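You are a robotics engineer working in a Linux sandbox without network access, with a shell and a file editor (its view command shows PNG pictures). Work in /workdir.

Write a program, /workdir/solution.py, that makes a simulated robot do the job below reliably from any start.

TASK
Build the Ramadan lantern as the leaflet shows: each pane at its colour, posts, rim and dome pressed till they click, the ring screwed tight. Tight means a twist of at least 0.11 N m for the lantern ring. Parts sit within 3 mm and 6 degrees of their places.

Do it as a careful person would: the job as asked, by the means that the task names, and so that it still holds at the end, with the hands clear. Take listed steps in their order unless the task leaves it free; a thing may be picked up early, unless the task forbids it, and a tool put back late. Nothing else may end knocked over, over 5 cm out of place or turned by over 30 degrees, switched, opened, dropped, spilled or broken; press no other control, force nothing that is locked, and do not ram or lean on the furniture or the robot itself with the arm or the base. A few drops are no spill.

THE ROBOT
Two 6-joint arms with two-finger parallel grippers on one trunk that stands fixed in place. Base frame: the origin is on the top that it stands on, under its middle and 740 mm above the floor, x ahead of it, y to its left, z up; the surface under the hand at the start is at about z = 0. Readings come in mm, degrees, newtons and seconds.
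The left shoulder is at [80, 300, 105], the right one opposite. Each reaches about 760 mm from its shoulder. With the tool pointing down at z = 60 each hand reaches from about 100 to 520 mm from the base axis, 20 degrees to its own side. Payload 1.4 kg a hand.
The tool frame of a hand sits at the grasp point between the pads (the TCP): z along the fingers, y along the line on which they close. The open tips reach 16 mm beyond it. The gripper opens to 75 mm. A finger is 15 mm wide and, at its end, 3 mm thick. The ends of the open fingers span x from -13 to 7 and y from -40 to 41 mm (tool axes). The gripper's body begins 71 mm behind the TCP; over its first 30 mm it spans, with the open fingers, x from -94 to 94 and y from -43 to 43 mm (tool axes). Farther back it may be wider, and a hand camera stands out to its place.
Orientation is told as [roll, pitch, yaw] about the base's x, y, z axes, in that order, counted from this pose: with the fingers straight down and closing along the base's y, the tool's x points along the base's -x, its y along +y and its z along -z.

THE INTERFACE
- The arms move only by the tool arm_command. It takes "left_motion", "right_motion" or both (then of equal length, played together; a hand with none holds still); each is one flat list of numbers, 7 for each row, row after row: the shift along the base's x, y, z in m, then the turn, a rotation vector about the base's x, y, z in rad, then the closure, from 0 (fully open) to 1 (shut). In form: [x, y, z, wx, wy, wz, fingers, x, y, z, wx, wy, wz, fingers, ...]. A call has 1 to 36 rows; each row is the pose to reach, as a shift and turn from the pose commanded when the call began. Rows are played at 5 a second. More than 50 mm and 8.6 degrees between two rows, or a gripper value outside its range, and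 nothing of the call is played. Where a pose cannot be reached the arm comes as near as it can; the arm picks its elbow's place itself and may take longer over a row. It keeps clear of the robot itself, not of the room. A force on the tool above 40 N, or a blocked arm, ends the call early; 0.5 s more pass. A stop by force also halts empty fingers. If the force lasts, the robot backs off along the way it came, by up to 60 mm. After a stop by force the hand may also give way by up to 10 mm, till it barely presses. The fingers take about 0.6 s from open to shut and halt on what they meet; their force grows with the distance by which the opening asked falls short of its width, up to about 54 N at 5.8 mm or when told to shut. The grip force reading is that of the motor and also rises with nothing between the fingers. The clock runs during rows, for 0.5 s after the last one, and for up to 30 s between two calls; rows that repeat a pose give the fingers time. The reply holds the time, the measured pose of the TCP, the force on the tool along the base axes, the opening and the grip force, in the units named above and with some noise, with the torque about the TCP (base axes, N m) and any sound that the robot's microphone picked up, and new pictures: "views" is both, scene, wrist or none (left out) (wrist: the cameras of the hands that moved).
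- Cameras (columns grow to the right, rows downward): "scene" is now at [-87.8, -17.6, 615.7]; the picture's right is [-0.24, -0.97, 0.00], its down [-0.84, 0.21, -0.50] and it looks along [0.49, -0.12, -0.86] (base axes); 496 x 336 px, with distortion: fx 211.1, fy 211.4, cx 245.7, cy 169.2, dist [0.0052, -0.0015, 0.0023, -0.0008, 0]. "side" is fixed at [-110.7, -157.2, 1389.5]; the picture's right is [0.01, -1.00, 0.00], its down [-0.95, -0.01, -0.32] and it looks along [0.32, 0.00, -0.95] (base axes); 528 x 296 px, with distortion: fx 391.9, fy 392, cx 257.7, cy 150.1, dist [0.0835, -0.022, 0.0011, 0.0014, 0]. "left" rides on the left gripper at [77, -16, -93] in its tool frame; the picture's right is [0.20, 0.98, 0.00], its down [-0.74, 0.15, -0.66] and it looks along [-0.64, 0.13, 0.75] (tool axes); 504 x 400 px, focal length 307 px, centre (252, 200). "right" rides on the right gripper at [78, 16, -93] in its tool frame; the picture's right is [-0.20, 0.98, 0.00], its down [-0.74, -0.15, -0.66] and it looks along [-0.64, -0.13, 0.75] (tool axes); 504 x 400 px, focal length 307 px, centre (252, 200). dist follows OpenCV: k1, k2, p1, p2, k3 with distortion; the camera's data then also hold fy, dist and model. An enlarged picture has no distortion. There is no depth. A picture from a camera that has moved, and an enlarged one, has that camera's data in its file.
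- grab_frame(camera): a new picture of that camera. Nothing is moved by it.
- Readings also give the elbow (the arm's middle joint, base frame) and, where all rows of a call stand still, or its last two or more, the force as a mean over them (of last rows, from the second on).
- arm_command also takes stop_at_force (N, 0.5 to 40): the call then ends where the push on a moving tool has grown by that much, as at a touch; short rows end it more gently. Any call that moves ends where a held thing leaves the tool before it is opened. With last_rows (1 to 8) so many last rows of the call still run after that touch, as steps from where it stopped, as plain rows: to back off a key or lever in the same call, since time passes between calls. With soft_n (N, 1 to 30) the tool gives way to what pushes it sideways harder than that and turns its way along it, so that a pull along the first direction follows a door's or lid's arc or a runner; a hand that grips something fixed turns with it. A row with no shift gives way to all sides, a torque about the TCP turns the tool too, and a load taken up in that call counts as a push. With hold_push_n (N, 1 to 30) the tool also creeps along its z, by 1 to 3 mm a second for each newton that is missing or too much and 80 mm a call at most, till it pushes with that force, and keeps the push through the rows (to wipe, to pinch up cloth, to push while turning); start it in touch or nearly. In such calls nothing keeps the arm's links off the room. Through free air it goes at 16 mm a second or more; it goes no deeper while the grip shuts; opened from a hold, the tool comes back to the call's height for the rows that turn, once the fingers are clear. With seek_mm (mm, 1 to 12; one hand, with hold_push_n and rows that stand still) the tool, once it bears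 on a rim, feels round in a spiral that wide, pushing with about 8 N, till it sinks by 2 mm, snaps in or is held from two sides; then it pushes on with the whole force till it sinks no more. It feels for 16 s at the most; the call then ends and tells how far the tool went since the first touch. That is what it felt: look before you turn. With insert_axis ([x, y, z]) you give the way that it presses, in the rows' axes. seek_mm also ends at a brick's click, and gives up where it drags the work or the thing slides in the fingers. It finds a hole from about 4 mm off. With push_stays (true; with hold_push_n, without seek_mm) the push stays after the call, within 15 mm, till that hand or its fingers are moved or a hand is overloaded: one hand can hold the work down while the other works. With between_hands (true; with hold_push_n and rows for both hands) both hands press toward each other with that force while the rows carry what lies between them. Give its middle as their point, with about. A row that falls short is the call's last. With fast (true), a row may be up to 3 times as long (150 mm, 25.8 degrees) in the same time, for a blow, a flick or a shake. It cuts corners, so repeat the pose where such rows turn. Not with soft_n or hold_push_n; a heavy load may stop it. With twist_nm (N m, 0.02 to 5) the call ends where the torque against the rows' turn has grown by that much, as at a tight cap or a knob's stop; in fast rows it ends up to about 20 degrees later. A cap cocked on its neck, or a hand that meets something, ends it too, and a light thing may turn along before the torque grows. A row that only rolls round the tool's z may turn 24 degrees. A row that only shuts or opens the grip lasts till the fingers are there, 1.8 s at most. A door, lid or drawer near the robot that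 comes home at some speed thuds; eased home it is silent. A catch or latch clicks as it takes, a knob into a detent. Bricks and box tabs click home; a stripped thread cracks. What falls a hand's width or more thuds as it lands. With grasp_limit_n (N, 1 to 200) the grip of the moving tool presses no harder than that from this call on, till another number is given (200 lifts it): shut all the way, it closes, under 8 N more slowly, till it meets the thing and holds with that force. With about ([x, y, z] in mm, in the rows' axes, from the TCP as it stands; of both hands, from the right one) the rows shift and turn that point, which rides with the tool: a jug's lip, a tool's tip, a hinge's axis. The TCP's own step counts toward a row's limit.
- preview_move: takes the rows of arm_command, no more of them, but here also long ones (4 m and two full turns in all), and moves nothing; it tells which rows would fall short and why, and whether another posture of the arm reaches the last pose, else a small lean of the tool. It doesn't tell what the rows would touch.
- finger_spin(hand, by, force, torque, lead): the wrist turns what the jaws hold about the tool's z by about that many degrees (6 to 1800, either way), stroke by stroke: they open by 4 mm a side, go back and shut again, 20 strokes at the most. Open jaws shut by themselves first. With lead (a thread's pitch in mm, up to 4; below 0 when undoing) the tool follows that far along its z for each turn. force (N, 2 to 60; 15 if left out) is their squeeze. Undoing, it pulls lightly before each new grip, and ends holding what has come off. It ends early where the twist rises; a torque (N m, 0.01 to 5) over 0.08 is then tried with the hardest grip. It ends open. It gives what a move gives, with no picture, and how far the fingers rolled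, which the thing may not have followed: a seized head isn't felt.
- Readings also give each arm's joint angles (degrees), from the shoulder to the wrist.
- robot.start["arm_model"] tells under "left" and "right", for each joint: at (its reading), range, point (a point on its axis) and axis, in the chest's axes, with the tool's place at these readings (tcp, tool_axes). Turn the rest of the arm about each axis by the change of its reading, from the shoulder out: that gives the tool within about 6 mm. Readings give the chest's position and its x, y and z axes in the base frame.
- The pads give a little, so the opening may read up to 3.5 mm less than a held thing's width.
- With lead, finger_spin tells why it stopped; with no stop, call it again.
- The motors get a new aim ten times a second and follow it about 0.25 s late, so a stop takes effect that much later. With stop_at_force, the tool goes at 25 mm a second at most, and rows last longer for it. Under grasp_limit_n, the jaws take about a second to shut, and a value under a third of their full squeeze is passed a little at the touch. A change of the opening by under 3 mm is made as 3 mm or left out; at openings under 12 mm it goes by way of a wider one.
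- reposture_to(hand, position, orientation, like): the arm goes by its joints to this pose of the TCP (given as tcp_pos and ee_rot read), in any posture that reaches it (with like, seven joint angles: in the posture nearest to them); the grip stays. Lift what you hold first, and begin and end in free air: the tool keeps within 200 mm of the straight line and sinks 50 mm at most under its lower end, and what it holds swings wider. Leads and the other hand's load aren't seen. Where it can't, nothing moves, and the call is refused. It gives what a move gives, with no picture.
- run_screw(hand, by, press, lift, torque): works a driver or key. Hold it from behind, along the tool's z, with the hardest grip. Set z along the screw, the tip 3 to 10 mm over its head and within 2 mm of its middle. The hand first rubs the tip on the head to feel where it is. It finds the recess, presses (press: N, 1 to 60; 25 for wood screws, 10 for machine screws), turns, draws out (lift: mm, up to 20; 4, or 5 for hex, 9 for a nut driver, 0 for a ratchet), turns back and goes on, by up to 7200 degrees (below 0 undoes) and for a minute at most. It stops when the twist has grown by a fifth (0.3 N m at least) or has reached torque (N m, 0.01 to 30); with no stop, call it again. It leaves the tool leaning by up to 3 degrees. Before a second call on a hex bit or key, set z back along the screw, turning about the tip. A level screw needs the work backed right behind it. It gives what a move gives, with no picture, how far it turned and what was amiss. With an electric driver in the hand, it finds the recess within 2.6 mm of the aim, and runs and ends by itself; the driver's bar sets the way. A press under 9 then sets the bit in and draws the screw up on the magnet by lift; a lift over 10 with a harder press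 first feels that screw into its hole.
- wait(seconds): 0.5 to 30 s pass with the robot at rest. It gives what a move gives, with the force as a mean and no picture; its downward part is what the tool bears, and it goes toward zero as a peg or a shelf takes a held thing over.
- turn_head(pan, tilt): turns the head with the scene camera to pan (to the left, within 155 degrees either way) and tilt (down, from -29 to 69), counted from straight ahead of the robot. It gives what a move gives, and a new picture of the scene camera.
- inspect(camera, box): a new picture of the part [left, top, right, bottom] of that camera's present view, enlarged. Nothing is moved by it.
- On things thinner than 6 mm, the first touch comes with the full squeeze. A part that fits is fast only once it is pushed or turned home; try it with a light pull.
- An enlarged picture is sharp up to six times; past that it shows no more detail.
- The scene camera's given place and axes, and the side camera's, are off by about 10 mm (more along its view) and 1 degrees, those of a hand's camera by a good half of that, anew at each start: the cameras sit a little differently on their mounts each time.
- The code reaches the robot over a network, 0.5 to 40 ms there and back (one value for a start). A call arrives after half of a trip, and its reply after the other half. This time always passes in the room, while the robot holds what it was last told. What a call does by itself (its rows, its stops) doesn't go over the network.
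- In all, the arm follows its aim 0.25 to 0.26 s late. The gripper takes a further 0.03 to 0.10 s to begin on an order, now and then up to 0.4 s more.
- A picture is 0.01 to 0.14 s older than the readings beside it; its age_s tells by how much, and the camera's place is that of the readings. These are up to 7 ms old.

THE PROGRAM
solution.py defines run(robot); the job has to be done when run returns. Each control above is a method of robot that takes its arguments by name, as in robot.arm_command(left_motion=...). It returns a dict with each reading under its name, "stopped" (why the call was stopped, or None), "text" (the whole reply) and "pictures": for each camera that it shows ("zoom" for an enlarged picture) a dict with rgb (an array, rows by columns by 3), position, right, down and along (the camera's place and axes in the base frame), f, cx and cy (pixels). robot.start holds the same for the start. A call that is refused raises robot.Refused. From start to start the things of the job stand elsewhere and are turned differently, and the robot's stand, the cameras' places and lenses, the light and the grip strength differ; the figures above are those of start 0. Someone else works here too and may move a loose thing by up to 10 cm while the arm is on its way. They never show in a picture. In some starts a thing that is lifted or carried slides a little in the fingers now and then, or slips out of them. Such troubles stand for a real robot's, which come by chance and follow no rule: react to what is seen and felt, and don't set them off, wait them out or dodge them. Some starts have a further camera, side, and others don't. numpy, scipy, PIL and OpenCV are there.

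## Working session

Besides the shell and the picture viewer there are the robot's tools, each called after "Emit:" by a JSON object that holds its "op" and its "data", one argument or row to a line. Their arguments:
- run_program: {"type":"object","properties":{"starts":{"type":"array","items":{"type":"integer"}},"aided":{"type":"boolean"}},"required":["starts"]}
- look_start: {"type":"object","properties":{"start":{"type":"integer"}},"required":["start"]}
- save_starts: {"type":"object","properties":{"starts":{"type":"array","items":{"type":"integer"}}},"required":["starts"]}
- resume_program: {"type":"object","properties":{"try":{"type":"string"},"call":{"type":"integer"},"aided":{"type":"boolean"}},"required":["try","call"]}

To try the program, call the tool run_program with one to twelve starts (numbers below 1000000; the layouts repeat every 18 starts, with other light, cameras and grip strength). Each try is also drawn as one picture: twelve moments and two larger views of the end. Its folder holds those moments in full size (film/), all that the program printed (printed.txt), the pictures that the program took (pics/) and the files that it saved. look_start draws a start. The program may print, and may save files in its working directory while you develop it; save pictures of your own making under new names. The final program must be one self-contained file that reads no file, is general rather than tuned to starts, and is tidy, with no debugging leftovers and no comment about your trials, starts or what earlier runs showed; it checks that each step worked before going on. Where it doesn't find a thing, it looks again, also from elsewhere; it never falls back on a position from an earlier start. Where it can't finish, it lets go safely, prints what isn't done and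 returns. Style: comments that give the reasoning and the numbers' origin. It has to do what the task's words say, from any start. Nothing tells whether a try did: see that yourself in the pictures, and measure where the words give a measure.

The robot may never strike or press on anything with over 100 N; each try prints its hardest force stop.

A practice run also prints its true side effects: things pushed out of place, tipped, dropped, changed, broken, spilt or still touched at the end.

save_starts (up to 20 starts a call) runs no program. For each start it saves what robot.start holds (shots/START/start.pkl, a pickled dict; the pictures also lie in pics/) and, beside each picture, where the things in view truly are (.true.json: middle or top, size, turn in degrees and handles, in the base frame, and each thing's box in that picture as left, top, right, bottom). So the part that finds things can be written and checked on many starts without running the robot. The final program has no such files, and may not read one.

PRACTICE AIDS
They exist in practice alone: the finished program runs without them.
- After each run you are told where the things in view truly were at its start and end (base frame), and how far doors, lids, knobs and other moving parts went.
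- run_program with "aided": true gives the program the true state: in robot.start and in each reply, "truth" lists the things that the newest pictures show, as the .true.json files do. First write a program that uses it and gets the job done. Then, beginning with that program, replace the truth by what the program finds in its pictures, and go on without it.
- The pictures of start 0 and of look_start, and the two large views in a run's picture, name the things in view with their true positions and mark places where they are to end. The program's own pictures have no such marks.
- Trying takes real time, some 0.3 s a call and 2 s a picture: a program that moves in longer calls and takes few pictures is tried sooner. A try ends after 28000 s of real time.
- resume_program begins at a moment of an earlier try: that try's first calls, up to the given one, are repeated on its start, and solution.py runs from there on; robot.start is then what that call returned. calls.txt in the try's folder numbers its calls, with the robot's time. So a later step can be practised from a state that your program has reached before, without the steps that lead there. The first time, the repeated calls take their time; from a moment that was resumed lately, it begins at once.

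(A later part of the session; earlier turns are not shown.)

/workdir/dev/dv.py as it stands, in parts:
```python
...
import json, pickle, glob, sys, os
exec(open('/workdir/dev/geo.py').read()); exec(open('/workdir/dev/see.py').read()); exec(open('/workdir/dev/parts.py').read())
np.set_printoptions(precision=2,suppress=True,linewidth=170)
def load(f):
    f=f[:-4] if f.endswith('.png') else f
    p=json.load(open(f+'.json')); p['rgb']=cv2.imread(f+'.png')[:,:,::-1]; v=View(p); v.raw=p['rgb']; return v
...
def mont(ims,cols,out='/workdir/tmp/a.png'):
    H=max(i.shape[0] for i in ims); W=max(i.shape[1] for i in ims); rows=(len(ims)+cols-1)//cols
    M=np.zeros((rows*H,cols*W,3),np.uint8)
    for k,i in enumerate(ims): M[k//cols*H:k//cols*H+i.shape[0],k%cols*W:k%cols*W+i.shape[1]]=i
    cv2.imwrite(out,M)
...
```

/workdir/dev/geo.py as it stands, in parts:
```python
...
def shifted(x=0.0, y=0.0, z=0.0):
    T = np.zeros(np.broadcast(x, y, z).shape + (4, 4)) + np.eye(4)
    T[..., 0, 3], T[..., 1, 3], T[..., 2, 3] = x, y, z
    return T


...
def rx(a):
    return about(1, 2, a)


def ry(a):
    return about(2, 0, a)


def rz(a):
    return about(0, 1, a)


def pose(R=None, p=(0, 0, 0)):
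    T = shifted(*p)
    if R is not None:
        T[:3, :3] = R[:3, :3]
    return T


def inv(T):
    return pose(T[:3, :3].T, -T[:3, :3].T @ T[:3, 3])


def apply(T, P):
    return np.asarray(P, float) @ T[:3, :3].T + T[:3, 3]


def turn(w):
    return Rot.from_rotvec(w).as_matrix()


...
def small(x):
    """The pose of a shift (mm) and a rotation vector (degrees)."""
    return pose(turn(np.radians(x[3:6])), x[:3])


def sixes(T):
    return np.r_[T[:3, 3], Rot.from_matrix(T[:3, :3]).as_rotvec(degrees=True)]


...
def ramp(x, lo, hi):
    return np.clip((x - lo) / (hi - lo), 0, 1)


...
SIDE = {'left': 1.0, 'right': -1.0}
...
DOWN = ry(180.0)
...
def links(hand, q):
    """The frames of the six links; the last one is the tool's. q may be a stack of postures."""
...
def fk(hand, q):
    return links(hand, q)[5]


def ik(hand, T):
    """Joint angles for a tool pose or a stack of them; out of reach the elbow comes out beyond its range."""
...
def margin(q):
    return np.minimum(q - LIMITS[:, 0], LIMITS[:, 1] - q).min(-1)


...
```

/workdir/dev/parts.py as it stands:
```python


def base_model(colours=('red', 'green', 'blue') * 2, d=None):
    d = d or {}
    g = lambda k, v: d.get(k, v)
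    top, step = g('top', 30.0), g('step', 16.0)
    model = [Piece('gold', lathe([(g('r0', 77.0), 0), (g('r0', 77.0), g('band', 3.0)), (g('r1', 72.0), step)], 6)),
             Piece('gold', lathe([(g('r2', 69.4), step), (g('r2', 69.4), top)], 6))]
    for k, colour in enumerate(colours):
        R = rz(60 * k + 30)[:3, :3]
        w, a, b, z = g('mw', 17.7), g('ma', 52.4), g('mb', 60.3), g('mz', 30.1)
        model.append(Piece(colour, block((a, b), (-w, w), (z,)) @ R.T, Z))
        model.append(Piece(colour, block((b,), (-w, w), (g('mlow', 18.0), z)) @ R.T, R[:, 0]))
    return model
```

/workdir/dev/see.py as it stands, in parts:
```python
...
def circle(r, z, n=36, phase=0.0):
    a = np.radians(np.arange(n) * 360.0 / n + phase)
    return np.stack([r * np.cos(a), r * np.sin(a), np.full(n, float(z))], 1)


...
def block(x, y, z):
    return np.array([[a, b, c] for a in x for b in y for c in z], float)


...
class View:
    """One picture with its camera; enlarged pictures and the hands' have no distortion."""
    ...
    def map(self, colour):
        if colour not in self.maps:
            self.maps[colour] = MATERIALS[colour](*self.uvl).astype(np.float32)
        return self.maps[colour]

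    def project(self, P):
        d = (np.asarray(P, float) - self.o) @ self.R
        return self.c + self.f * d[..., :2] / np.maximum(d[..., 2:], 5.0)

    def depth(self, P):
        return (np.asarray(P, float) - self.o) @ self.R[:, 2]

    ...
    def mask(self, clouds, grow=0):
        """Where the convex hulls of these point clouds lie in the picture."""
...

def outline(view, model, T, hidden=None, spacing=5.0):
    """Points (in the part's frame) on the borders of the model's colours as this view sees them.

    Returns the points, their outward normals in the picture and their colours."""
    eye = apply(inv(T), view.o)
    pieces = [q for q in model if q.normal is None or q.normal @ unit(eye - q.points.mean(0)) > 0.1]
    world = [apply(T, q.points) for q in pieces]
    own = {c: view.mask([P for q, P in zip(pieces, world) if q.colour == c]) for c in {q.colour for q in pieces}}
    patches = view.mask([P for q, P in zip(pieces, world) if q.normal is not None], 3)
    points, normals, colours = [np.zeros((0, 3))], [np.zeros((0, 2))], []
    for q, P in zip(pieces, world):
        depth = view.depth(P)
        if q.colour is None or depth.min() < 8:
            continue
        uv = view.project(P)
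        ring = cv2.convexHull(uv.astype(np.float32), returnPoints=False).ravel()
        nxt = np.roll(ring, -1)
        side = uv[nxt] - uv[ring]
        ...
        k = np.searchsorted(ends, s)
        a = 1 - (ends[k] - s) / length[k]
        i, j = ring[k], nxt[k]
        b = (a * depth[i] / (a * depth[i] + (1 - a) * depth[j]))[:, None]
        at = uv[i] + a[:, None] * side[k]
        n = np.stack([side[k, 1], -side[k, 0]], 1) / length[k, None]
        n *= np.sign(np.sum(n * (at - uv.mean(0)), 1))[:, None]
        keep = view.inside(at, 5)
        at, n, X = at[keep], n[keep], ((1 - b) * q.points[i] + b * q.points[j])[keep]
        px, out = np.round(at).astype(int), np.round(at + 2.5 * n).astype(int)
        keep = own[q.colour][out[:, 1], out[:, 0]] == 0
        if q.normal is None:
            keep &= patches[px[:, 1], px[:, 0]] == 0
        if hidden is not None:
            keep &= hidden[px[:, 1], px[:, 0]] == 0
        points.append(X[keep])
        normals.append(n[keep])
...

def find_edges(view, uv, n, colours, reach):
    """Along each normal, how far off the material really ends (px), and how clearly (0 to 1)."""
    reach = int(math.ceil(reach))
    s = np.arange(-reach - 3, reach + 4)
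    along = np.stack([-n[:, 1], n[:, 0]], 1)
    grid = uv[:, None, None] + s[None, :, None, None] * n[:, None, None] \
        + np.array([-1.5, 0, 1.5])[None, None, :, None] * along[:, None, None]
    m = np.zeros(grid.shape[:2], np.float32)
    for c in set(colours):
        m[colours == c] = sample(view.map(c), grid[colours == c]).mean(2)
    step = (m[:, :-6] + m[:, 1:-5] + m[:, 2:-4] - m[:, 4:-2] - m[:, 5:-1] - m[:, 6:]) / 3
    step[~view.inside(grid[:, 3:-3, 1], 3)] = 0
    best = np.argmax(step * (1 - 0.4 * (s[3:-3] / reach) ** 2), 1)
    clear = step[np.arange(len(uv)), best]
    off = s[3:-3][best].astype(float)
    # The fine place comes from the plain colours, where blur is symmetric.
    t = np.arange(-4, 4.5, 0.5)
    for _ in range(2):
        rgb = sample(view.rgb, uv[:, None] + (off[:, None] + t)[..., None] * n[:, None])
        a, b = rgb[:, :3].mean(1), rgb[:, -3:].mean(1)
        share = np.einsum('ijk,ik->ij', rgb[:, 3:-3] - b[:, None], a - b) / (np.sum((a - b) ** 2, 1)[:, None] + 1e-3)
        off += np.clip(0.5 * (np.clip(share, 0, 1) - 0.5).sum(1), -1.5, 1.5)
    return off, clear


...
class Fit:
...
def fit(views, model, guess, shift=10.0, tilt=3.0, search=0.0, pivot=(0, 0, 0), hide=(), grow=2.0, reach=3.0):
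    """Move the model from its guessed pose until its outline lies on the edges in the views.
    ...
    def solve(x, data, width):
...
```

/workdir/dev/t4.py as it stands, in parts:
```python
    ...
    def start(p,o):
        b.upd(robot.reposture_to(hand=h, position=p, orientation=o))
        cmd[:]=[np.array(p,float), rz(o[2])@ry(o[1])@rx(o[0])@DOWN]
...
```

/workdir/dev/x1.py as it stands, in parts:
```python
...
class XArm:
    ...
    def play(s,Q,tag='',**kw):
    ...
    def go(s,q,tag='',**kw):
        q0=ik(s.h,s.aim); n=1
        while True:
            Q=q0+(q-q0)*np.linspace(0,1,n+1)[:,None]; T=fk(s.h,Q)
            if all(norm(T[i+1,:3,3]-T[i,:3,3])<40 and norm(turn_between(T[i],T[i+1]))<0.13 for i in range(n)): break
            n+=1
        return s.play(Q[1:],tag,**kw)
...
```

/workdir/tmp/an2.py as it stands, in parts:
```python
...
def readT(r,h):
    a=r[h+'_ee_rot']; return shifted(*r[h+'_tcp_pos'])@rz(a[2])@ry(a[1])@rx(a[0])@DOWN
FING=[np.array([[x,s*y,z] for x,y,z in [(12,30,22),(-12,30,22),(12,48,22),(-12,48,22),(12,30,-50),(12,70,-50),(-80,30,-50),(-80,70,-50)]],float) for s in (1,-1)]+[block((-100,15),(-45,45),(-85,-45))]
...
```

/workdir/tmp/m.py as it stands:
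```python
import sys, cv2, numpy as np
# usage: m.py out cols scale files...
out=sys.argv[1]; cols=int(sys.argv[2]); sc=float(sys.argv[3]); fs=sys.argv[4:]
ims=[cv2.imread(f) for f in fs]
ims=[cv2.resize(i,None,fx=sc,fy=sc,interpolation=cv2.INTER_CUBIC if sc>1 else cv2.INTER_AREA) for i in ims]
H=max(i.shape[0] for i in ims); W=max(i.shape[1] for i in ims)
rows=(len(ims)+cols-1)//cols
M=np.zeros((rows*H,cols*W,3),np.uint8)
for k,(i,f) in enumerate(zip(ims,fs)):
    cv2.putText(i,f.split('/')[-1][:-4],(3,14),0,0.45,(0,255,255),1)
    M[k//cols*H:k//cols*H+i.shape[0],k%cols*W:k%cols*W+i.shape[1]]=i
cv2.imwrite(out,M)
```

View /workdir/tmp/a.png

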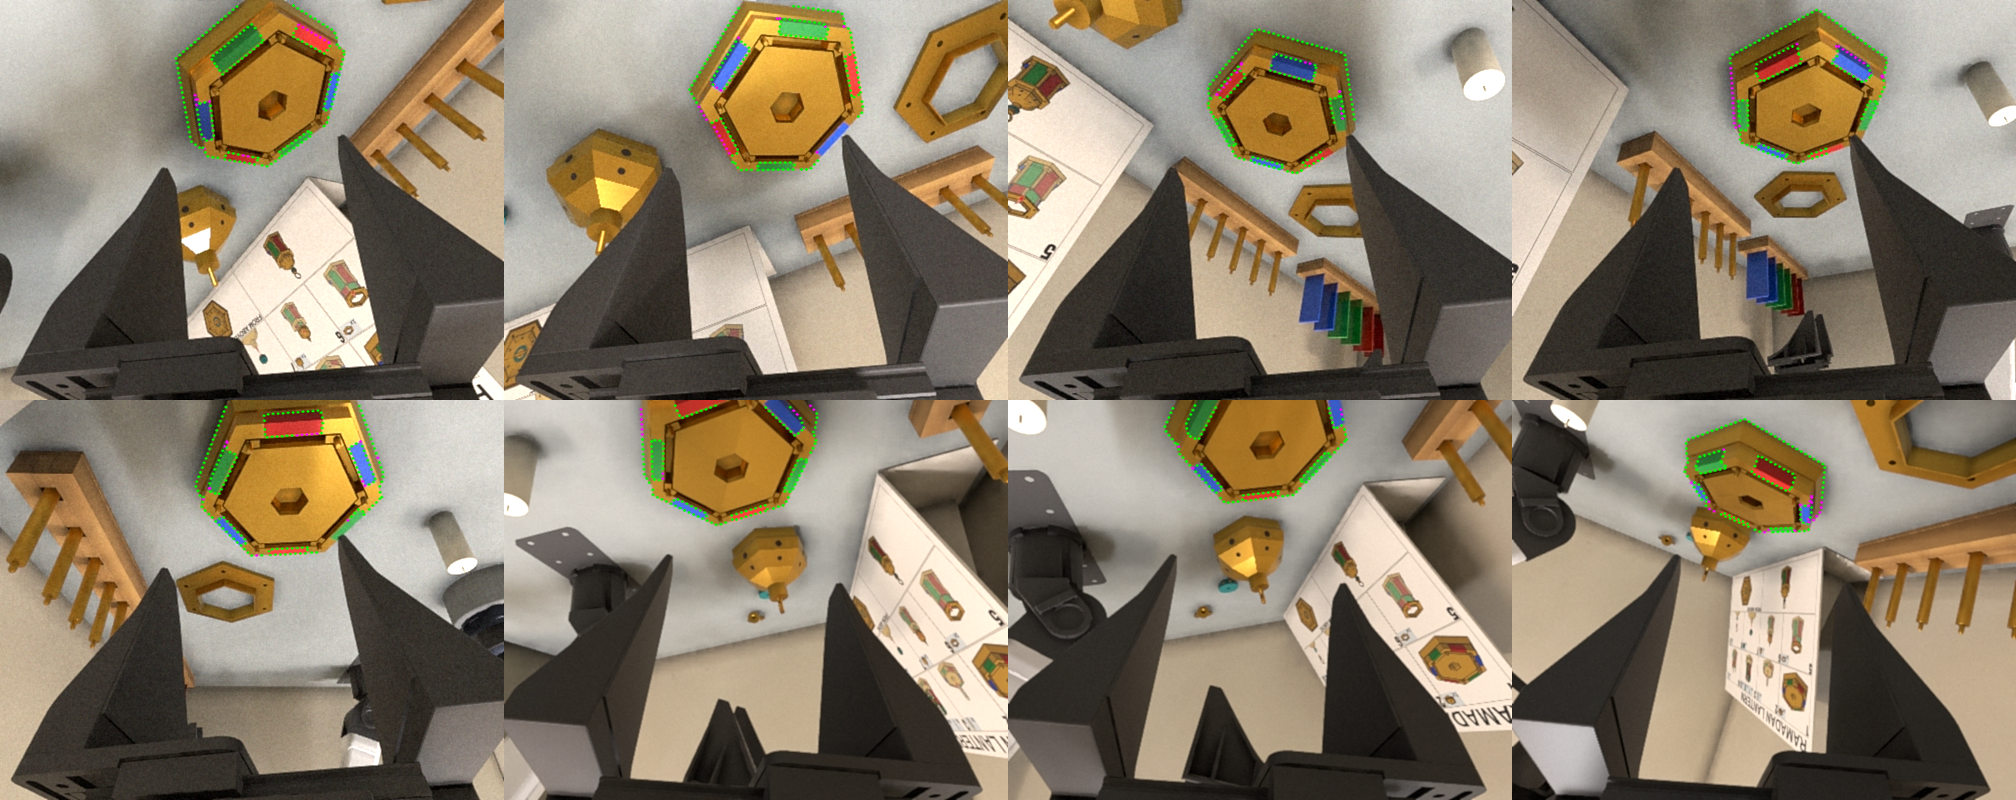

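```bash
cd /workdir && cat >> dev/dv.py <<'E'
def readT(r,h):
    a=r[h+'_ee_rot']; return shifted(*r[h+'_tcp_pos'])@rz(a[2])@ry(a[1])@rx(a[0])@DOWN
def mkview(p):
    v=View(p); v.raw=p['rgb']; return v
FING=[np.array([[x,s*y,z] for x,y,z in [(12,30,22),(-12,30,22),(12,48,22),(-12,48,22),(12,30,-50),(12,70,-50),(-80,30,-50),(-80,70,-50)]],float) for s in (1,-1)]+[block((-100,15),(-45,45),(-85,-45))]
def dims(maker,d,items,free,bias=False,sig=(15,5),it=4,width=0.6):
    """items: [view,T,hide]; joint fit of the named dims and all poses"""
    src=open('/workdir/dev/see.py').read(); i=src.index('def outline'); j=src.index('def find_edges')
    src=src[i:j].replace('def outline','def outline2').replace('q.points[i]','q.ext[i]').replace('q.points[j]','q.ext[j]').replace('np.zeros((0, 3))','np.zeros((0,NX))')
    ns=dict(globals()); ns['NX']=3+3*len(free); exec(src,ns); d=dict(d); bi=0.0
    for rnd in range(it):
        M=maker(d); Ms=[maker({**d,k:d[k]+0.01}) for k in free]
        for n,q in enumerate(M): q.ext=np.hstack([q.points]+[(m[n].points-q.points)/0.01 for m in Ms])
        m=len(free)+1; H=np.eye(m)*0.05; g=np.zeros(m); H[-1,-1]=0.05 if bias else 1e9; back=[]; rs=[]
        for item in items:
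            v,T,hide=item[:3]; S=item[3] if len(item)>3 else sig
            k=v.f/v.depth(T[:3,3])
            E,n,c=ns['outline2'](v,M,T,v.mask(hide,min(2*k,25)) if len(hide) else None,3.0)
            if len(E)<5: back.append(None); continue
            Xp=E[:,:3]; P=apply(T,Xp); uv=v.project(P); off,cl=find_edges(v,uv,n,c,max(3,k*width*2)); off=off-bi
            dd=(P-v.o)@v.R; dP=v.f/dd[:,2:]*(np.c_[n,-np.sum(n*dd[:,:2],1)/dd[:,2]]@v.R.T)@T[:3,:3]
            A=np.c_[dP,np.cross(Xp,dP)]; Bm=np.c_[np.einsum('nkj,nj->nk',E[:,3:].reshape(len(E),-1,3),dP),np.ones(len(E))]
            w=ramp(cl,0.12,0.4)/(1+(off/max(0.8,width*k))**2)**2; rs.append(off[cl>0.3])
            s=np.r_[np.broadcast_to(S[0],3),np.radians(np.broadcast_to(S[1],3))]
            AA=np.linalg.inv(A.T@(A*w[:,None])+np.diag(s**-2.)); AB=A.T@(Bm*w[:,None]); Ar=A.T@(w*off)
            H+=Bm.T@(Bm*w[:,None])-AB.T@AA@AB; g+=Bm.T@(w*off)-AB.T@AA@Ar; back.append((AA,AB,Ar))
        dx=np.linalg.solve(H,g)
        for k,e in zip(free,dx): d[k]+=e
        bi+=dx[-1]
        for item,b in zip(items,back):
            if b: x=b[0]@(b[2]-b[1]@dx); item[1]=item[1]@pose(turn(x[3:]),x[:3])
    print({k:round(float(d[k]),2) for k in free},'bias %.2f'%bi,'mad %.2f'%np.median(np.abs(np.concatenate(rs))),'sd',np.sqrt(np.diag(np.linalg.inv(H)))[:-1])
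    return d
E
cat > tmp/an3.py <<'E'
exec(open('dev/dv.py').read())
out=pickle.load(open('tmp/cal.pkl','rb'))
d=dict(r0=77,band=3,r1=72,step=16,r2=69.4,top=30,mw=17.7,ma=52.4,mb=60.3,mz=30.1,mlow=18)
mk=lambda d: base_model(('blue','red','green')*2,d)
for key in out:
    items=[[mkview(e['pic']),e['fit'],[apply(e['T'],f) for f in FING]] for e in out[key][2]]
    print(key,end=' '); dims(mk,d,items,['band','r1','r2','top','mw','ma','mb','mz','mlow'],bias=True)
E
python3 tmp/an3.py; python3 tmp/m.py tmp/a.png 3 1.2 runs/003_start0/pics/0{23,24,25,26,27,28}_zoom.png
```

```text
(0, 'right') {'band': 4.84, 'r1': 73.2, 'r2': 70.87, 'top': 30.16, 'mw': 17.73, 'ma': 53.28, 'mb': 61.47, 'mz': 31.05, 'mlow': 18.91} bias 0.38 mad 0.16 sd [0.62 0.24 0.12 0.26 0.07 0.14 0.08 0.22 0.22]
(0, 'left') {'band': 5.41, 'r1': 73.35, 'r2': 70.7, 'top': 30.53, 'mw': 17.95, 'ma': 52.84, 'mb': 61.52, 'mz': 31.06, 'mlow': 18.85} bias 0.13 mad 0.18 sd [0.64 0.2  0.11 0.19 0.06 0.11 0.07 0.14 0.14]
(5, 'right') {'band': 5.39, 'r1': 73.19, 'r2': 70.65, 'top': 30.59, 'mw': 17.74, 'ma': 53.22, 'mb': 61.44, 'mz': 31.1, 'mlow': 19.02} bias 0.40 mad 0.17 sd [0.63 0.21 0.11 0.23 0.06 0.12 0.07 0.18 0.19]
(5, 'left') {'band': 4.58, 'r1': 72.72, 'r2': 70.58, 'top': 29.66, 'mw': 17.77, 'ma': 52.79, 'mb': 61.31, 'mz': 30.4, 'mlow': 18.63} bias 0.19 mad 0.19 sd [0.57 0.24 0.12 0.21 0.07 0.13 0.09 0.16 0.16]
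(11, 'right') {'band': 6.27, 'r1': 73.47, 'r2': 70.82, 'top': 30.68, 'mw': 17.78, 'ma': 53.2, 'mb': 61.61, 'mz': 31.29, 'mlow': 19.26} bias 0.33 mad 0.19 sd [0.58 0.23 0.1  0.22 0.06 0.11 0.07 0.18 0.19]
(11, 'left') {'band': 5.31, 'r1': 72.97, 'r2': 70.69, 'top': 29.9, 'mw': 17.85, 'ma': 52.8, 'mb': 61.34, 'mz': 30.65, 'mlow': 18.64} bias 0.13 mad 0.20 sd [0.5  0.21 0.11 0.21 0.06 0.12 0.07 0.15 0.16]
```

View /workdir/tmp/a.png

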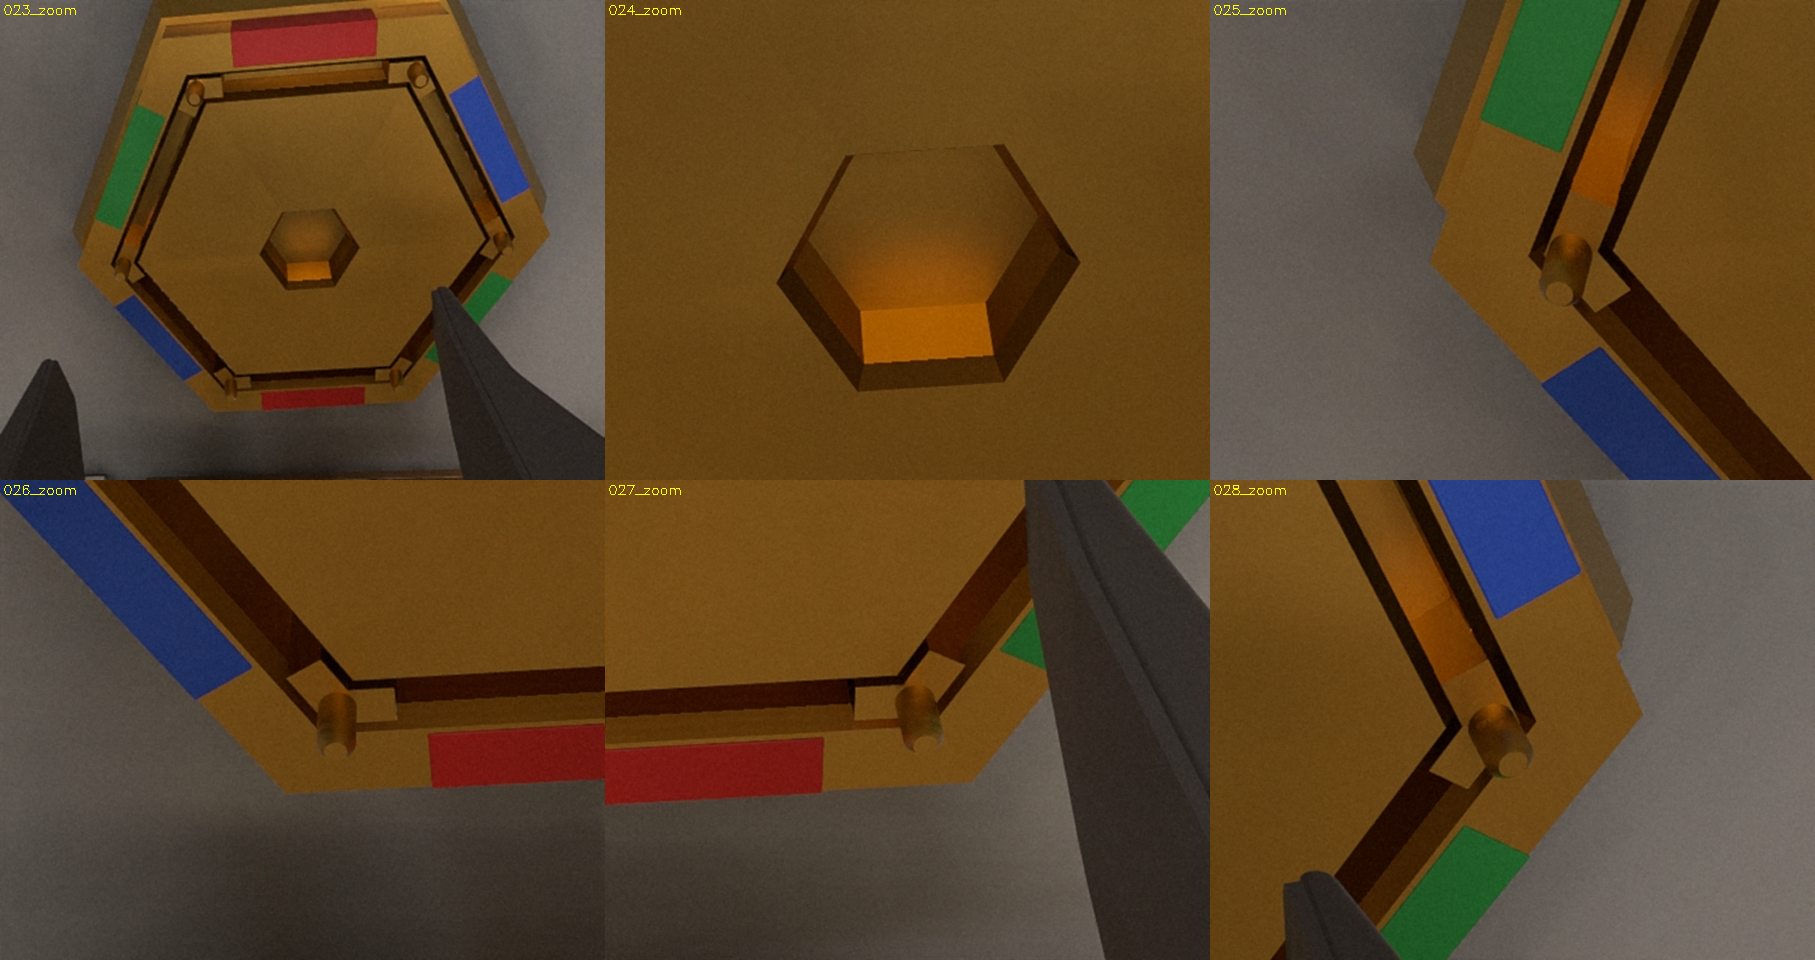

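```bash
cd /workdir && cat > tmp/an4.py <<'E'
exec(open('dev/dv.py').read())
out=pickle.load(open('tmp/cal.pkl','rb'))
d=dict(r0=77,band=5.3,r1=73.1,step=16,r2=70.7,top=30.3,mw=17.8,ma=53,mb=61.45,mz=30.9,mlow=18.9)
for key,(G,cols,D) in out.items():
    M=base_model(cols*2,d)
    for e in D:
        v=mkview(e['pic']); hide=[apply(e['T'],f) for f in FING]
        f=fit([v],M,e['fit'],15,5,0,hide=hide,reach=2); f=fit([v],M,f.T,15,5,0,hide=hide,reach=2); e['fit']=f.T; e['cov']=f.cov; e['share']=f.share
pickle.dump(out,open('tmp/cal2.pkl','wb'))
E
python3 tmp/an4.py; cat > tmp/an5.py <<'E'
exec(open('dev/dv.py').read())
out=pickle.load(open('tmp/cal2.pkl','rb'))
def grav(h,q):
    L=links(h,q); g=np.array([0,0,-9.81e-3])
    ms=[(1,1.2,apply(L[1],(0,0,170))),(2,0.9,apply(L[2],(-50,0,140))),(3,0.45,apply(L[3],(0,0,60))),(5,0.9,apply(L[5],(-35,0,-110)))]
    ax=[L[0][:3,2]]+[f[:3,1] for f in L[1:4]]+[L[4][:3,0],L[4][:3,2]]; pt=[f[:3,3] for f in L[:5]]+[L[4][:3,3]]
    return np.array([sum(ax[j]@np.cross(p-pt[j],m*g) for k,m,p in ms if k>=j) for j in range(6)])
for key,(G,cols,D) in out.items():
    h=key[1]; D=[e for e in D if e['share']>0.6]
    C0=inv(D[0]['T'])@D[0]['cam']
    for e in D: e['tau']=grav(h,e['q']); e['rel']=inv(e['cam'])@e['fit']; e['W']=np.linalg.cholesky(np.linalg.inv(e['cov']*0.3+np.diag([.3,.3,.3,.001,.001,.001])**2)).T
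    def res(x,raw=False,use=(1,1,1)):
        r=[]
        for e in D:
            s=1 if e['tag']=='plus' else -1
            q=e['q']+x[:6]-use[0]*s*x[6:12]+use[1]*x[12:18]*e['tau']
            rel=e['rel'].copy(); rel[:3,3]*=1+x[27]*use[2]
            P=fk(h,q)@C0@small(x[18:24])@rel
            dd=sixes(inv(P)@G@shifted(x[24],x[25])@rz(x[26]))
            r.append(dd if raw else e['W']@np.r_[dd[:3],np.radians(dd[3:])])
        return np.array(r) if raw else np.r_[np.ravel(r),x/np.r_[[1.5]*6,[.3]*6,[.1,.1,.1,.5,.5,.5],[6]*3,[1]*3,.4,.4,.4,.05]]
    for use in ((1,1,1),(1,0,1),(0,0,1)):
        s=least_squares(res,np.zeros(28),kwargs=dict(use=use)); x=s.x
        print(key,use,'rms',res(x,True,use).std(0),'scale %.4f'%x[27])
        if use==(1,1,1): print('   off',x[:6],'play',x[6:12],'flex',x[12:18],'\n   mount',x[18:24],x[24:27],'tau',np.mean([e['tau'] for e in D],0))
E
python3 tmp/an5.py
```

```text
(0, 'right') (1, 1, 1) rms [0.32 0.34 0.46 0.42 0.2  0.17] scale -0.0181
   off [-0.27 -0.21  0.21  0.2   0.05  0.29] play [ 0.25 -0.    0.08  0.02 -0.04  0.05] flex [ 0.    0.06 -0.04  0.39  0.57  0.11] 
   mount [-1.67 -0.68 -8.96 -0.25  0.45  0.32] [-0.03  0.19  0.52] tau [ 0.    2.76  4.8   0.31 -0.05  0.01]
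(0, 'right') (1, 0, 1) rms [0.35 0.47 0.49 0.4  0.2  0.18] scale -0.0197
(0, 'right') (0, 0, 1) rms [0.72 0.76 0.71 0.42 0.22 0.31] scale -0.0481
(0, 'left') (1, 1, 1) rms [0.53 0.35 0.42 0.36 0.28 0.16] scale -0.0157
   off [-1.12 -0.29  0.66 -1.52  1.65  0.42] play [ 0.14  0.08 -0.1   0.08  0.14  0.09] flex [ 0.    0.04 -0.06  0.23  0.88  0.05] 
   mount [-0.72 -6.02  0.05  0.17 -0.03 -0.19] [ 0.52  0.44 -1.04] tau [ 0.    6.5   4.94  0.42  0.07 -0.  ]
(0, 'left') (1, 0, 1) rms [0.51 0.4  0.42 0.36 0.3  0.18] scale -0.0164
(0, 'left') (0, 0, 1) rms [0.99 1.28 0.67 0.39 0.3  0.28] scale -0.0284
(5, 'right') (1, 1, 1) rms [0.62 0.54 0.56 0.29 0.3  0.12] scale -0.0291
   off [ 0.42 -0.83  0.86 -1.53 -0.27  0.97] play [0.21 0.12 0.08 0.05 0.06 0.19] flex [ 0.    0.12  0.09  0.42  0.25 -0.03] 
   mount [-1.53  3.68  0.86 -0.97  0.4  -0.08] [-0.12  0.28  1.3 ] tau [ 0.    1.36  4.73  0.29 -0.03  0.  ]
(5, 'right') (1, 0, 1) rms [0.65 0.56 0.65 0.3  0.3  0.12] scale -0.0321
(5, 'right') (0, 0, 1) rms [0.98 0.92 1.06 0.29 0.34 0.32] scale -0.0673
(5, 'left') (1, 1, 1) rms [0.69 0.77 0.79 0.37 0.25 0.22] scale -0.0187
   off [-0.52 -0.65  2.08 -4.89 -4.17 -1.33] play [ 0.18  0.15 -0.17  0.25  0.14 -0.02] flex [ 0.    0.06 -0.31  0.1   1.52  0.02] 
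   mount [-1.73 -0.36 -9.93 -0.16 -0.    0.96] [-0.65  1.11 -1.84] tau [0.   5.96 5.1  0.56 0.04 0.  ]
(5, 'left') (1, 0, 1) rms [0.75 0.6  0.98 0.45 0.24 0.21] scale -0.0123
(5, 'left') (0, 0, 1) rms [1.64 1.33 1.35 0.48 0.24 0.28] scale -0.0422
(11, 'right') (1, 1, 1) rms [0.46 0.38 0.62 0.22 0.35 0.16] scale -0.0305
   off [ 0.53 -1.47  1.76 -2.91  0.22  0.9 ] play [ 0.09  0.24 -0.18  0.16  0.08  0.13] flex [0.   0.18 0.05 0.13 0.79 0.09] 
   mount [ 6.73  2.46  0.28 -0.25  0.65 -0.48] [0.7  0.21 1.82] tau [ 0.    1.94  4.85  0.36 -0.05  0.01]
(11, 'right') (1, 0, 1) rms [0.44 0.66 0.85 0.24 0.3  0.18] scale -0.0460
(11, 'right') (0, 0, 1) rms [0.71 0.82 0.85 0.25 0.32 0.28] scale -0.0554
(11, 'left') (1, 1, 1) rms [0.71 0.44 0.74 0.3  1.42 0.16] scale 0.0018
   off [ 0.86  0.67  0.26  0.95 -0.53 -0.4 ] play [0.15 0.05 0.04 0.01 0.13 0.04] flex [ 0.    0.02 -0.03  0.42  0.1  -0.07] 
   mount [-0.99  9.74  0.56 -0.62 -0.13  0.15] [-0.04 -0.03  0.4 ] tau [0.   6.3  4.93 0.43 0.05 0.  ]
(11, 'left') (1, 0, 1) rms [0.77 0.31 0.69 0.32 1.4  0.16] scale -0.0032
(11, 'left') (0, 0, 1) rms [1.26 1.01 1.04 0.21 1.4  0.25] scale -0.0213
```

```bash
cd /workdir && cat > dev/t8.py <<'E'

def run(robot):
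    log=[]; h='left'
    a=XArm(robot,h,log)
    q=ik(h,shifted(250,60,150)@rz(-50)@ry(-20)@DOWN); a.go(q-1.5); a.go(q)
    c=q.copy()
    for s in [0.07]*20+[-0.07]*35+[0.07]*20:
        c=c+s; a.play([c],'step')
    for k in range(5):
        r=robot.wait(seconds=3); log.append(dict(tag='wait',cmd=c,q=ik(h,readT(r,h)),r=r))
    for k in range(4):
        a.play([c]*3,'still')
    pickle.dump(log,open('log.pkl','wb'))
E
cat dev/geo.py dev/x1.py dev/t8.py > solution.py
```

```text
(no output)
```

Emit:
{"op": "run_program", "data": {
  "starts": [1],
  "aided": true
}}

```text
start 1: the program ran to its end; ended at 78 s after 86 calls; force stops 0; side effects: none; picture: runs/013_start1/film.png
truly, at the start (base frame, mm): lantern base middle [302.0, -129.0, 19.0], turned 74.0 degrees; lantern candle middle [433.0, 89.0, 29.0], turned 12.0 degrees; red pane middle [449.0, 343.0, 56.0], turned 2.0 degrees; green pane middle [452.0, 263.0, 56.0], turned 2.0 degrees; blue pane middle [455.0, 183.0, 56.0], turned 2.0 degrees; red pane middle [450.0, 303.0, 56.0], turned 2.0 degrees; green pane middle [453.0, 223.0, 56.0], turned 2.0 degrees; blue pane middle [457.0, 143.0, 56.0], turned 2.0 degrees; lantern crown middle [249.0, -297.0, 6.0], turned 169.0 degrees; lantern post middle [453.0, 40.0, 54.0], turned -90.0 degrees; lantern post middle [453.0, 0.0, 54.0], turned -90.0 degrees; lantern post middle [453.0, -40.0, 54.0], turned -90.0 degrees; lantern post middle [453.0, -80.0, 54.0], turned -90.0 degrees; lantern post middle [453.0, -120.0, 54.0], turned -90.0 degrees; lantern post middle [453.0, -160.0, 54.0], turned -90.0 degrees; lantern rim middle [288.0, 89.0, 8.0], turned -101.0 degrees
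truly, at the end (base frame, mm): lantern base middle [302.0, -129.0, 19.0], turned 74.0 degrees; lantern candle middle [433.0, 89.0, 29.0], turned 12.0 degrees; red pane middle [449.0, 343.0, 56.0], turned 2.0 degrees; green pane middle [452.0, 263.0, 56.0], turned 2.0 degrees; blue pane middle [455.0, 183.0, 56.0], turned 2.0 degrees; red pane middle [450.0, 303.0, 56.0], turned 2.0 degrees; green pane middle [453.0, 223.0, 56.0], turned 2.0 degrees; blue pane middle [457.0, 143.0, 56.0], turned 2.0 degrees; lantern crown middle [249.0, -297.0, 6.0], turned 169.0 degrees; lantern post middle [453.0, 40.0, 54.0], turned -90.0 degrees; lantern post middle [453.0, 0.0, 54.0], turned -90.0 degrees; lantern post middle [453.0, -40.0, 54.0], turned -90.0 degrees; lantern post middle [453.0, -80.0, 54.0], turned -90.0 degrees; lantern post middle [453.0, -120.0, 54.0], turned -90.0 degrees; lantern post middle [453.0, -160.0, 54.0], turned -90.0 degrees; lantern rim middle [288.0, 89.0, 8.0], turned -101.0 degrees
```

```bash
cd /workdir && python3 - <<'E'
exec(open('dev/dv.py').read())
try:
    import matplotlib; print('mpl')
except Exception as e: print(e)
log=pickle.load(open(sorted(glob.glob('runs/*_start1/log.pkl'))[-1],'rb'))[1:]
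C=np.array([e['cmd'] for e in log]); Q=np.array([e['q'] for e in log])
im=np.full((600,1500,3),255,np.uint8)
for j in range(6):
    ox,oy=j%3*500,j//3*300
    for A,col in ((C,(0,0,255)),(Q,(0,0,0))):
        p=np.c_[ox+10+np.arange(len(A))*5.6,oy+180-(A[:,j]-C[0,j])*100].astype(np.int32); cv2.polylines(im,[p],False,col)
        for x in p: cv2.circle(im,tuple(map(int,x)),1,col,-1)
cv2.imwrite('tmp/a.png',im)
print(log[-1]['r']['text'])
E
```

```text
No module named 'matplotlib'
time: 78.4
left_tcp_pos: [249.6, 61.5, 148.5]
left_ee_rot: [0.0, -19.7, -49.7]
left_contact_force: [0.4, 0.7, 0.3]
left_mean force: [-0.42, 0.02, 0.27]
left_ft_torque: [0.01, -0.01, -0.01]
left_width: 75.0
left_gripper_force: 0.1
left_joint angles: [51.6, -1.4, 0.0, 100.5, 61.2, 90.7, 1.8]
left_elbow: [68.2, 288.9, 369.1]
right_tcp_pos: [306.8, -295.5, 125.7]
right_ee_rot: [0.6, 0.6, 0.0]
right_contact_force: [0.0, 0.7, 0.9]
right_mean force: [-0.05, -0.02, 0.07]
right_ft_torque: [0.03, 0.0, -0.03]
right_width: 75.0
right_gripper_force: 0.1
right_joint angles: [0.6, 4.6, 0.0, 99.7, 76.2, 89.4, 0.6]
right_elbow: [101.0, -300.1, 368.0]
left joints allow a turn about the tool's z of: [120.0, -120.0]
chest position: [0.1, -0.2, 105.2]
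chest axes: [[1.0, 0.0, 0.0], [0.0, 1.0, 0.0], [0.0, 0.0, 1.0]]
head pan, tilt: [-13.4, 57.5]
```

View /workdir/tmp/a.png

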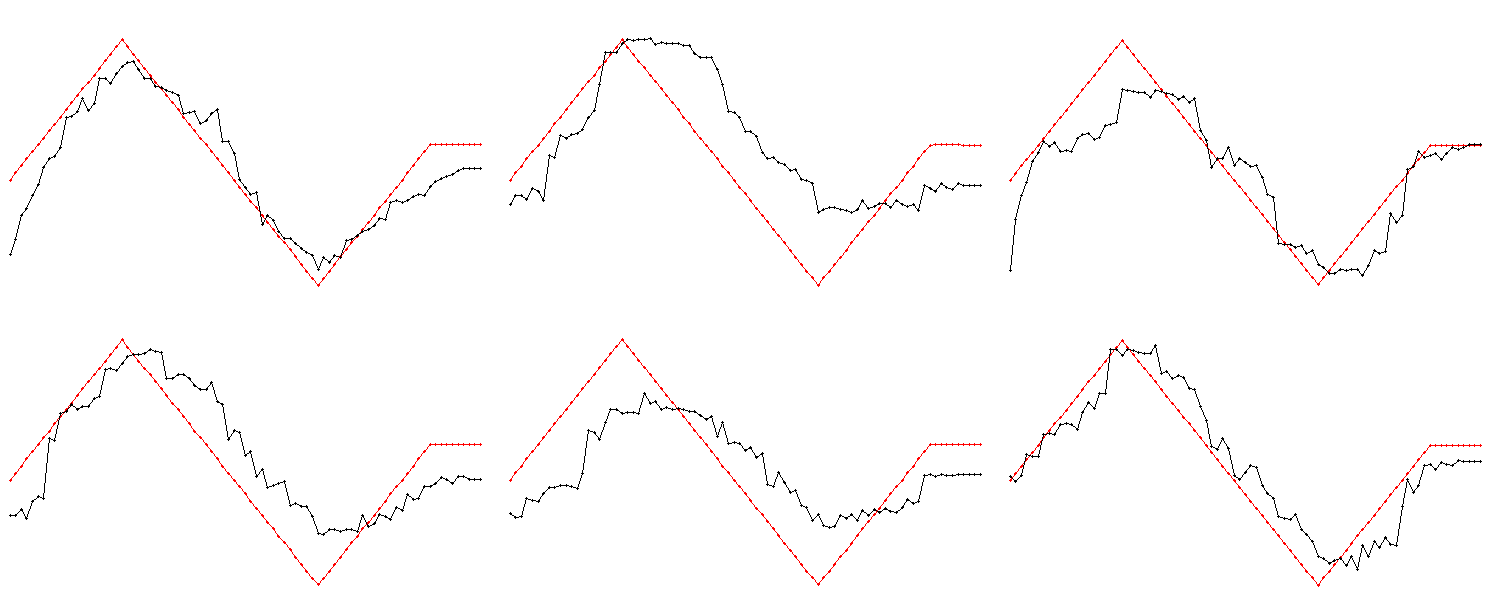

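```bash
cd /workdir
python3 - <<'E'
exec(open('dev/dv.py').read())
S={}
for st in (0,5,11):
    B,log=pickle.load(open(f'runs/012_start{st}/log.pkl','rb'))
    for e in log:
        for t in e['truth'] or []:
            if any(k in t['name'] for k in ('dome','ring')) or not any(k in t['name'] for k in ('lantern','pane')): S[st,t['name']]=t
for k in S: print(k,S[k])
ims=[]
for e in log:
    if e['tag']=='fing':
        p=e['r']['pictures'][e['h']]; print(e['h'],e['r'][e['h']+'_width'],e['r'][e['h']+'_gripper_force'],end='; ')
        ims.append(cv2.resize(np.clip(p['rgb'][70:270,120:400,::-1]*1.8,0,255).astype(np.uint8),None,fx=1.4,fy=1.4,interpolation=cv2.INTER_CUBIC))
mont(ims,5)
E
grep -h -o "{'name': 'lantern \(dome\|ring\)[^}]*}" runs/*/printed.txt | sort | uniq | head
```

```text
right 53.0 0.1; right 30.0 0.1; right 11.0 0.1; right 0.0 45.5; right 75.0 0.1; left 53.0 0.0; left 30.0 0.2; left 11.0 0.2; left 0.0 45.1; left 74.7 0.2; 
```

View /workdir/tmp/a.png

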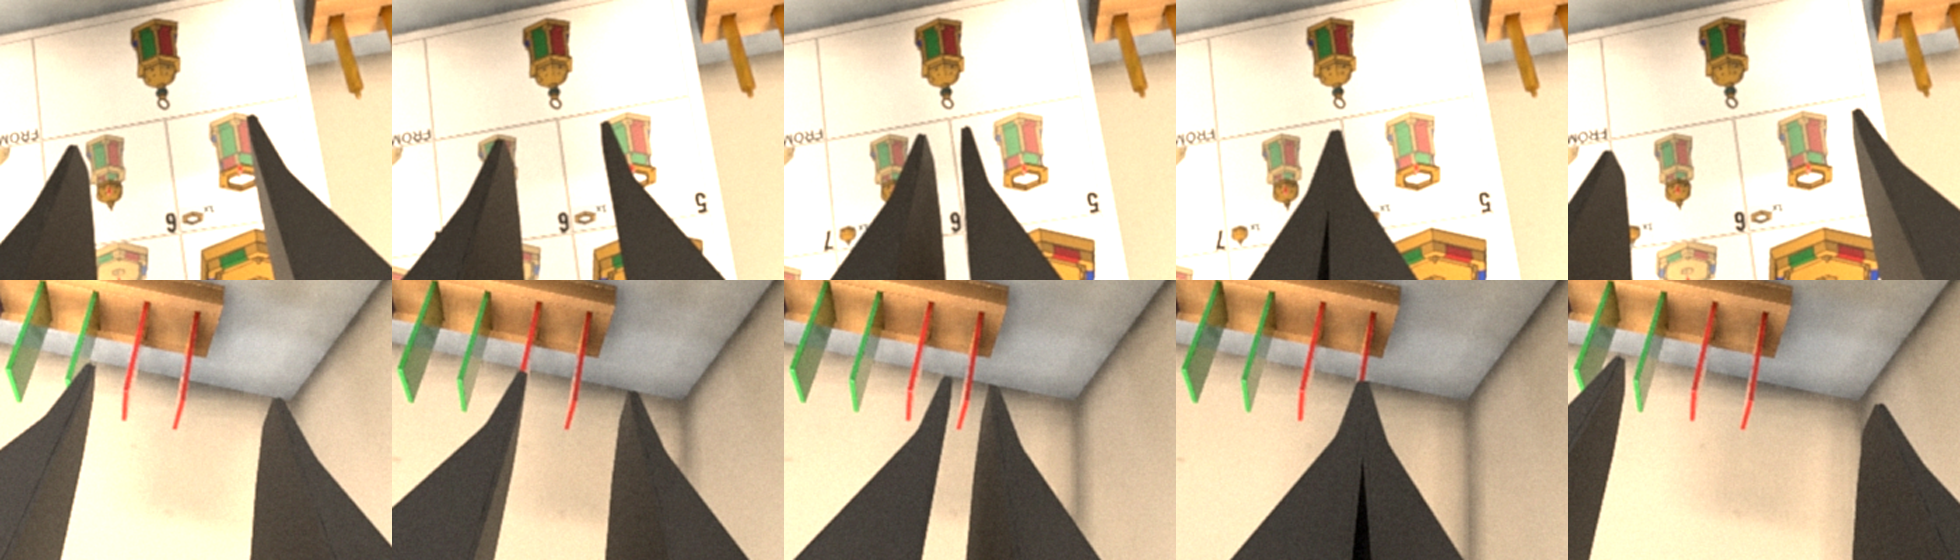

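```bash
cd /workdir && cat > dev/t9.py <<'E'

def run(robot):
    log=[]; A={h:XArm(robot,h,[]) for h in SIDE}
    def keep(cam,p,tag): log.append(dict(cam=cam,pic=p,tag=tag,q={h:A[h].q for h in A},width={h:75*(1-A[h].g) for h in A}))
    for h in SIDE: keep(h,robot.start['pictures'][h],'start')
    r=robot.turn_head(pan=0,tilt=52); keep('scene',r['pictures']['scene'],'full')
    def tiles():
        for v in (70,150):
            for u in (35,165,295):
                keep('scene',robot.inspect(camera='scene',box=[u,v,u+165,v+110])['pictures']['zoom'],'tile')
    tiles()
    for h in SIDE:
        a=A[h]; s=SIDE[h]
        P=[(290,290,0),(290,290,40),(200,300,65),(300,200,-25),(250,120,-55),(170,130,-85)]
        if h=='right': P=[(280,290,0),(270,440,15),(190,480,50),(280,200,-25),(230,110,-55),(170,130,-85)]
        for i,(x,y,hd) in enumerate(P):
            q=ik(h,shifted(x,s*y,190)@rz(s*hd)@ry(-8)@DOWN)
            r=a.go(q,views='wrist')
            if h in r['pictures']: keep(h,r['pictures'][h],'sweep')
            if i==0:
                keep(h,robot.inspect(camera=h,box=[126,60,378,260])['pictures']['zoom'],'fing')
                a.g=0.75; a.play([q]*4)
                keep(h,robot.inspect(camera=h,box=[176,90,328,211])['pictures']['zoom'],'fing'); log[-1]['width'][h]=a.last[h+'_width']
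                a.g=0
        a.go(ik(h,shifted(220,s*300,230)@ry(-25)@DOWN))
    keep('scene',robot.inspect(camera='scene',box=[124,60,372,228])['pictures']['zoom'],'mid')
    pickle.dump(log,open('log.pkl','wb'))
    robot.turn_head(pan=150,tilt=-20)
E
cat dev/geo.py dev/x1.py dev/t9.py > solution.py; python3 - <<'E'
exec(open('/workdir/dev/geo.py').read())
for x,y,hd in [(290,290,0),(290,290,40),(200,300,65),(300,200,-25),(250,120,-55),(170,130,-85),(270,440,15),(190,480,50)]:
    q=ik('left',shifted(x,y,190)@rz(hd)@ry(-8)@DOWN); print(q.round(),margin(q).round(),links('left',q)[2][:3,3].round())
E
```

```text
[-2. -5. 94. 83.  0.  2.] 5.0 [ 57. 300. 368.]
[ 1. -6. 94. 85.  5. 39.] 3.0 [ 54. 300. 368.]
[  7. -25. 108.  93.   7.  58.] -5.0 [-31. 289. 344.]
[-23.   1.  87.  83.  -0.  -2.] 5.0 [ 84. 290. 369.]
[-44.   2.  87.  83.  -1. -11.] 5.0 [ 80. 280. 369.]
[-60. -11.  99.  85.  -3. -25.] 3.0 [ 44. 327. 364.]
[ 32.  -0.  89.  84.  -2. -17.] 4.0 [ 75. 310. 369.]
[54. -7. 95. 84. -1. -4.] 4.0 [ 53. 291. 367.]
```

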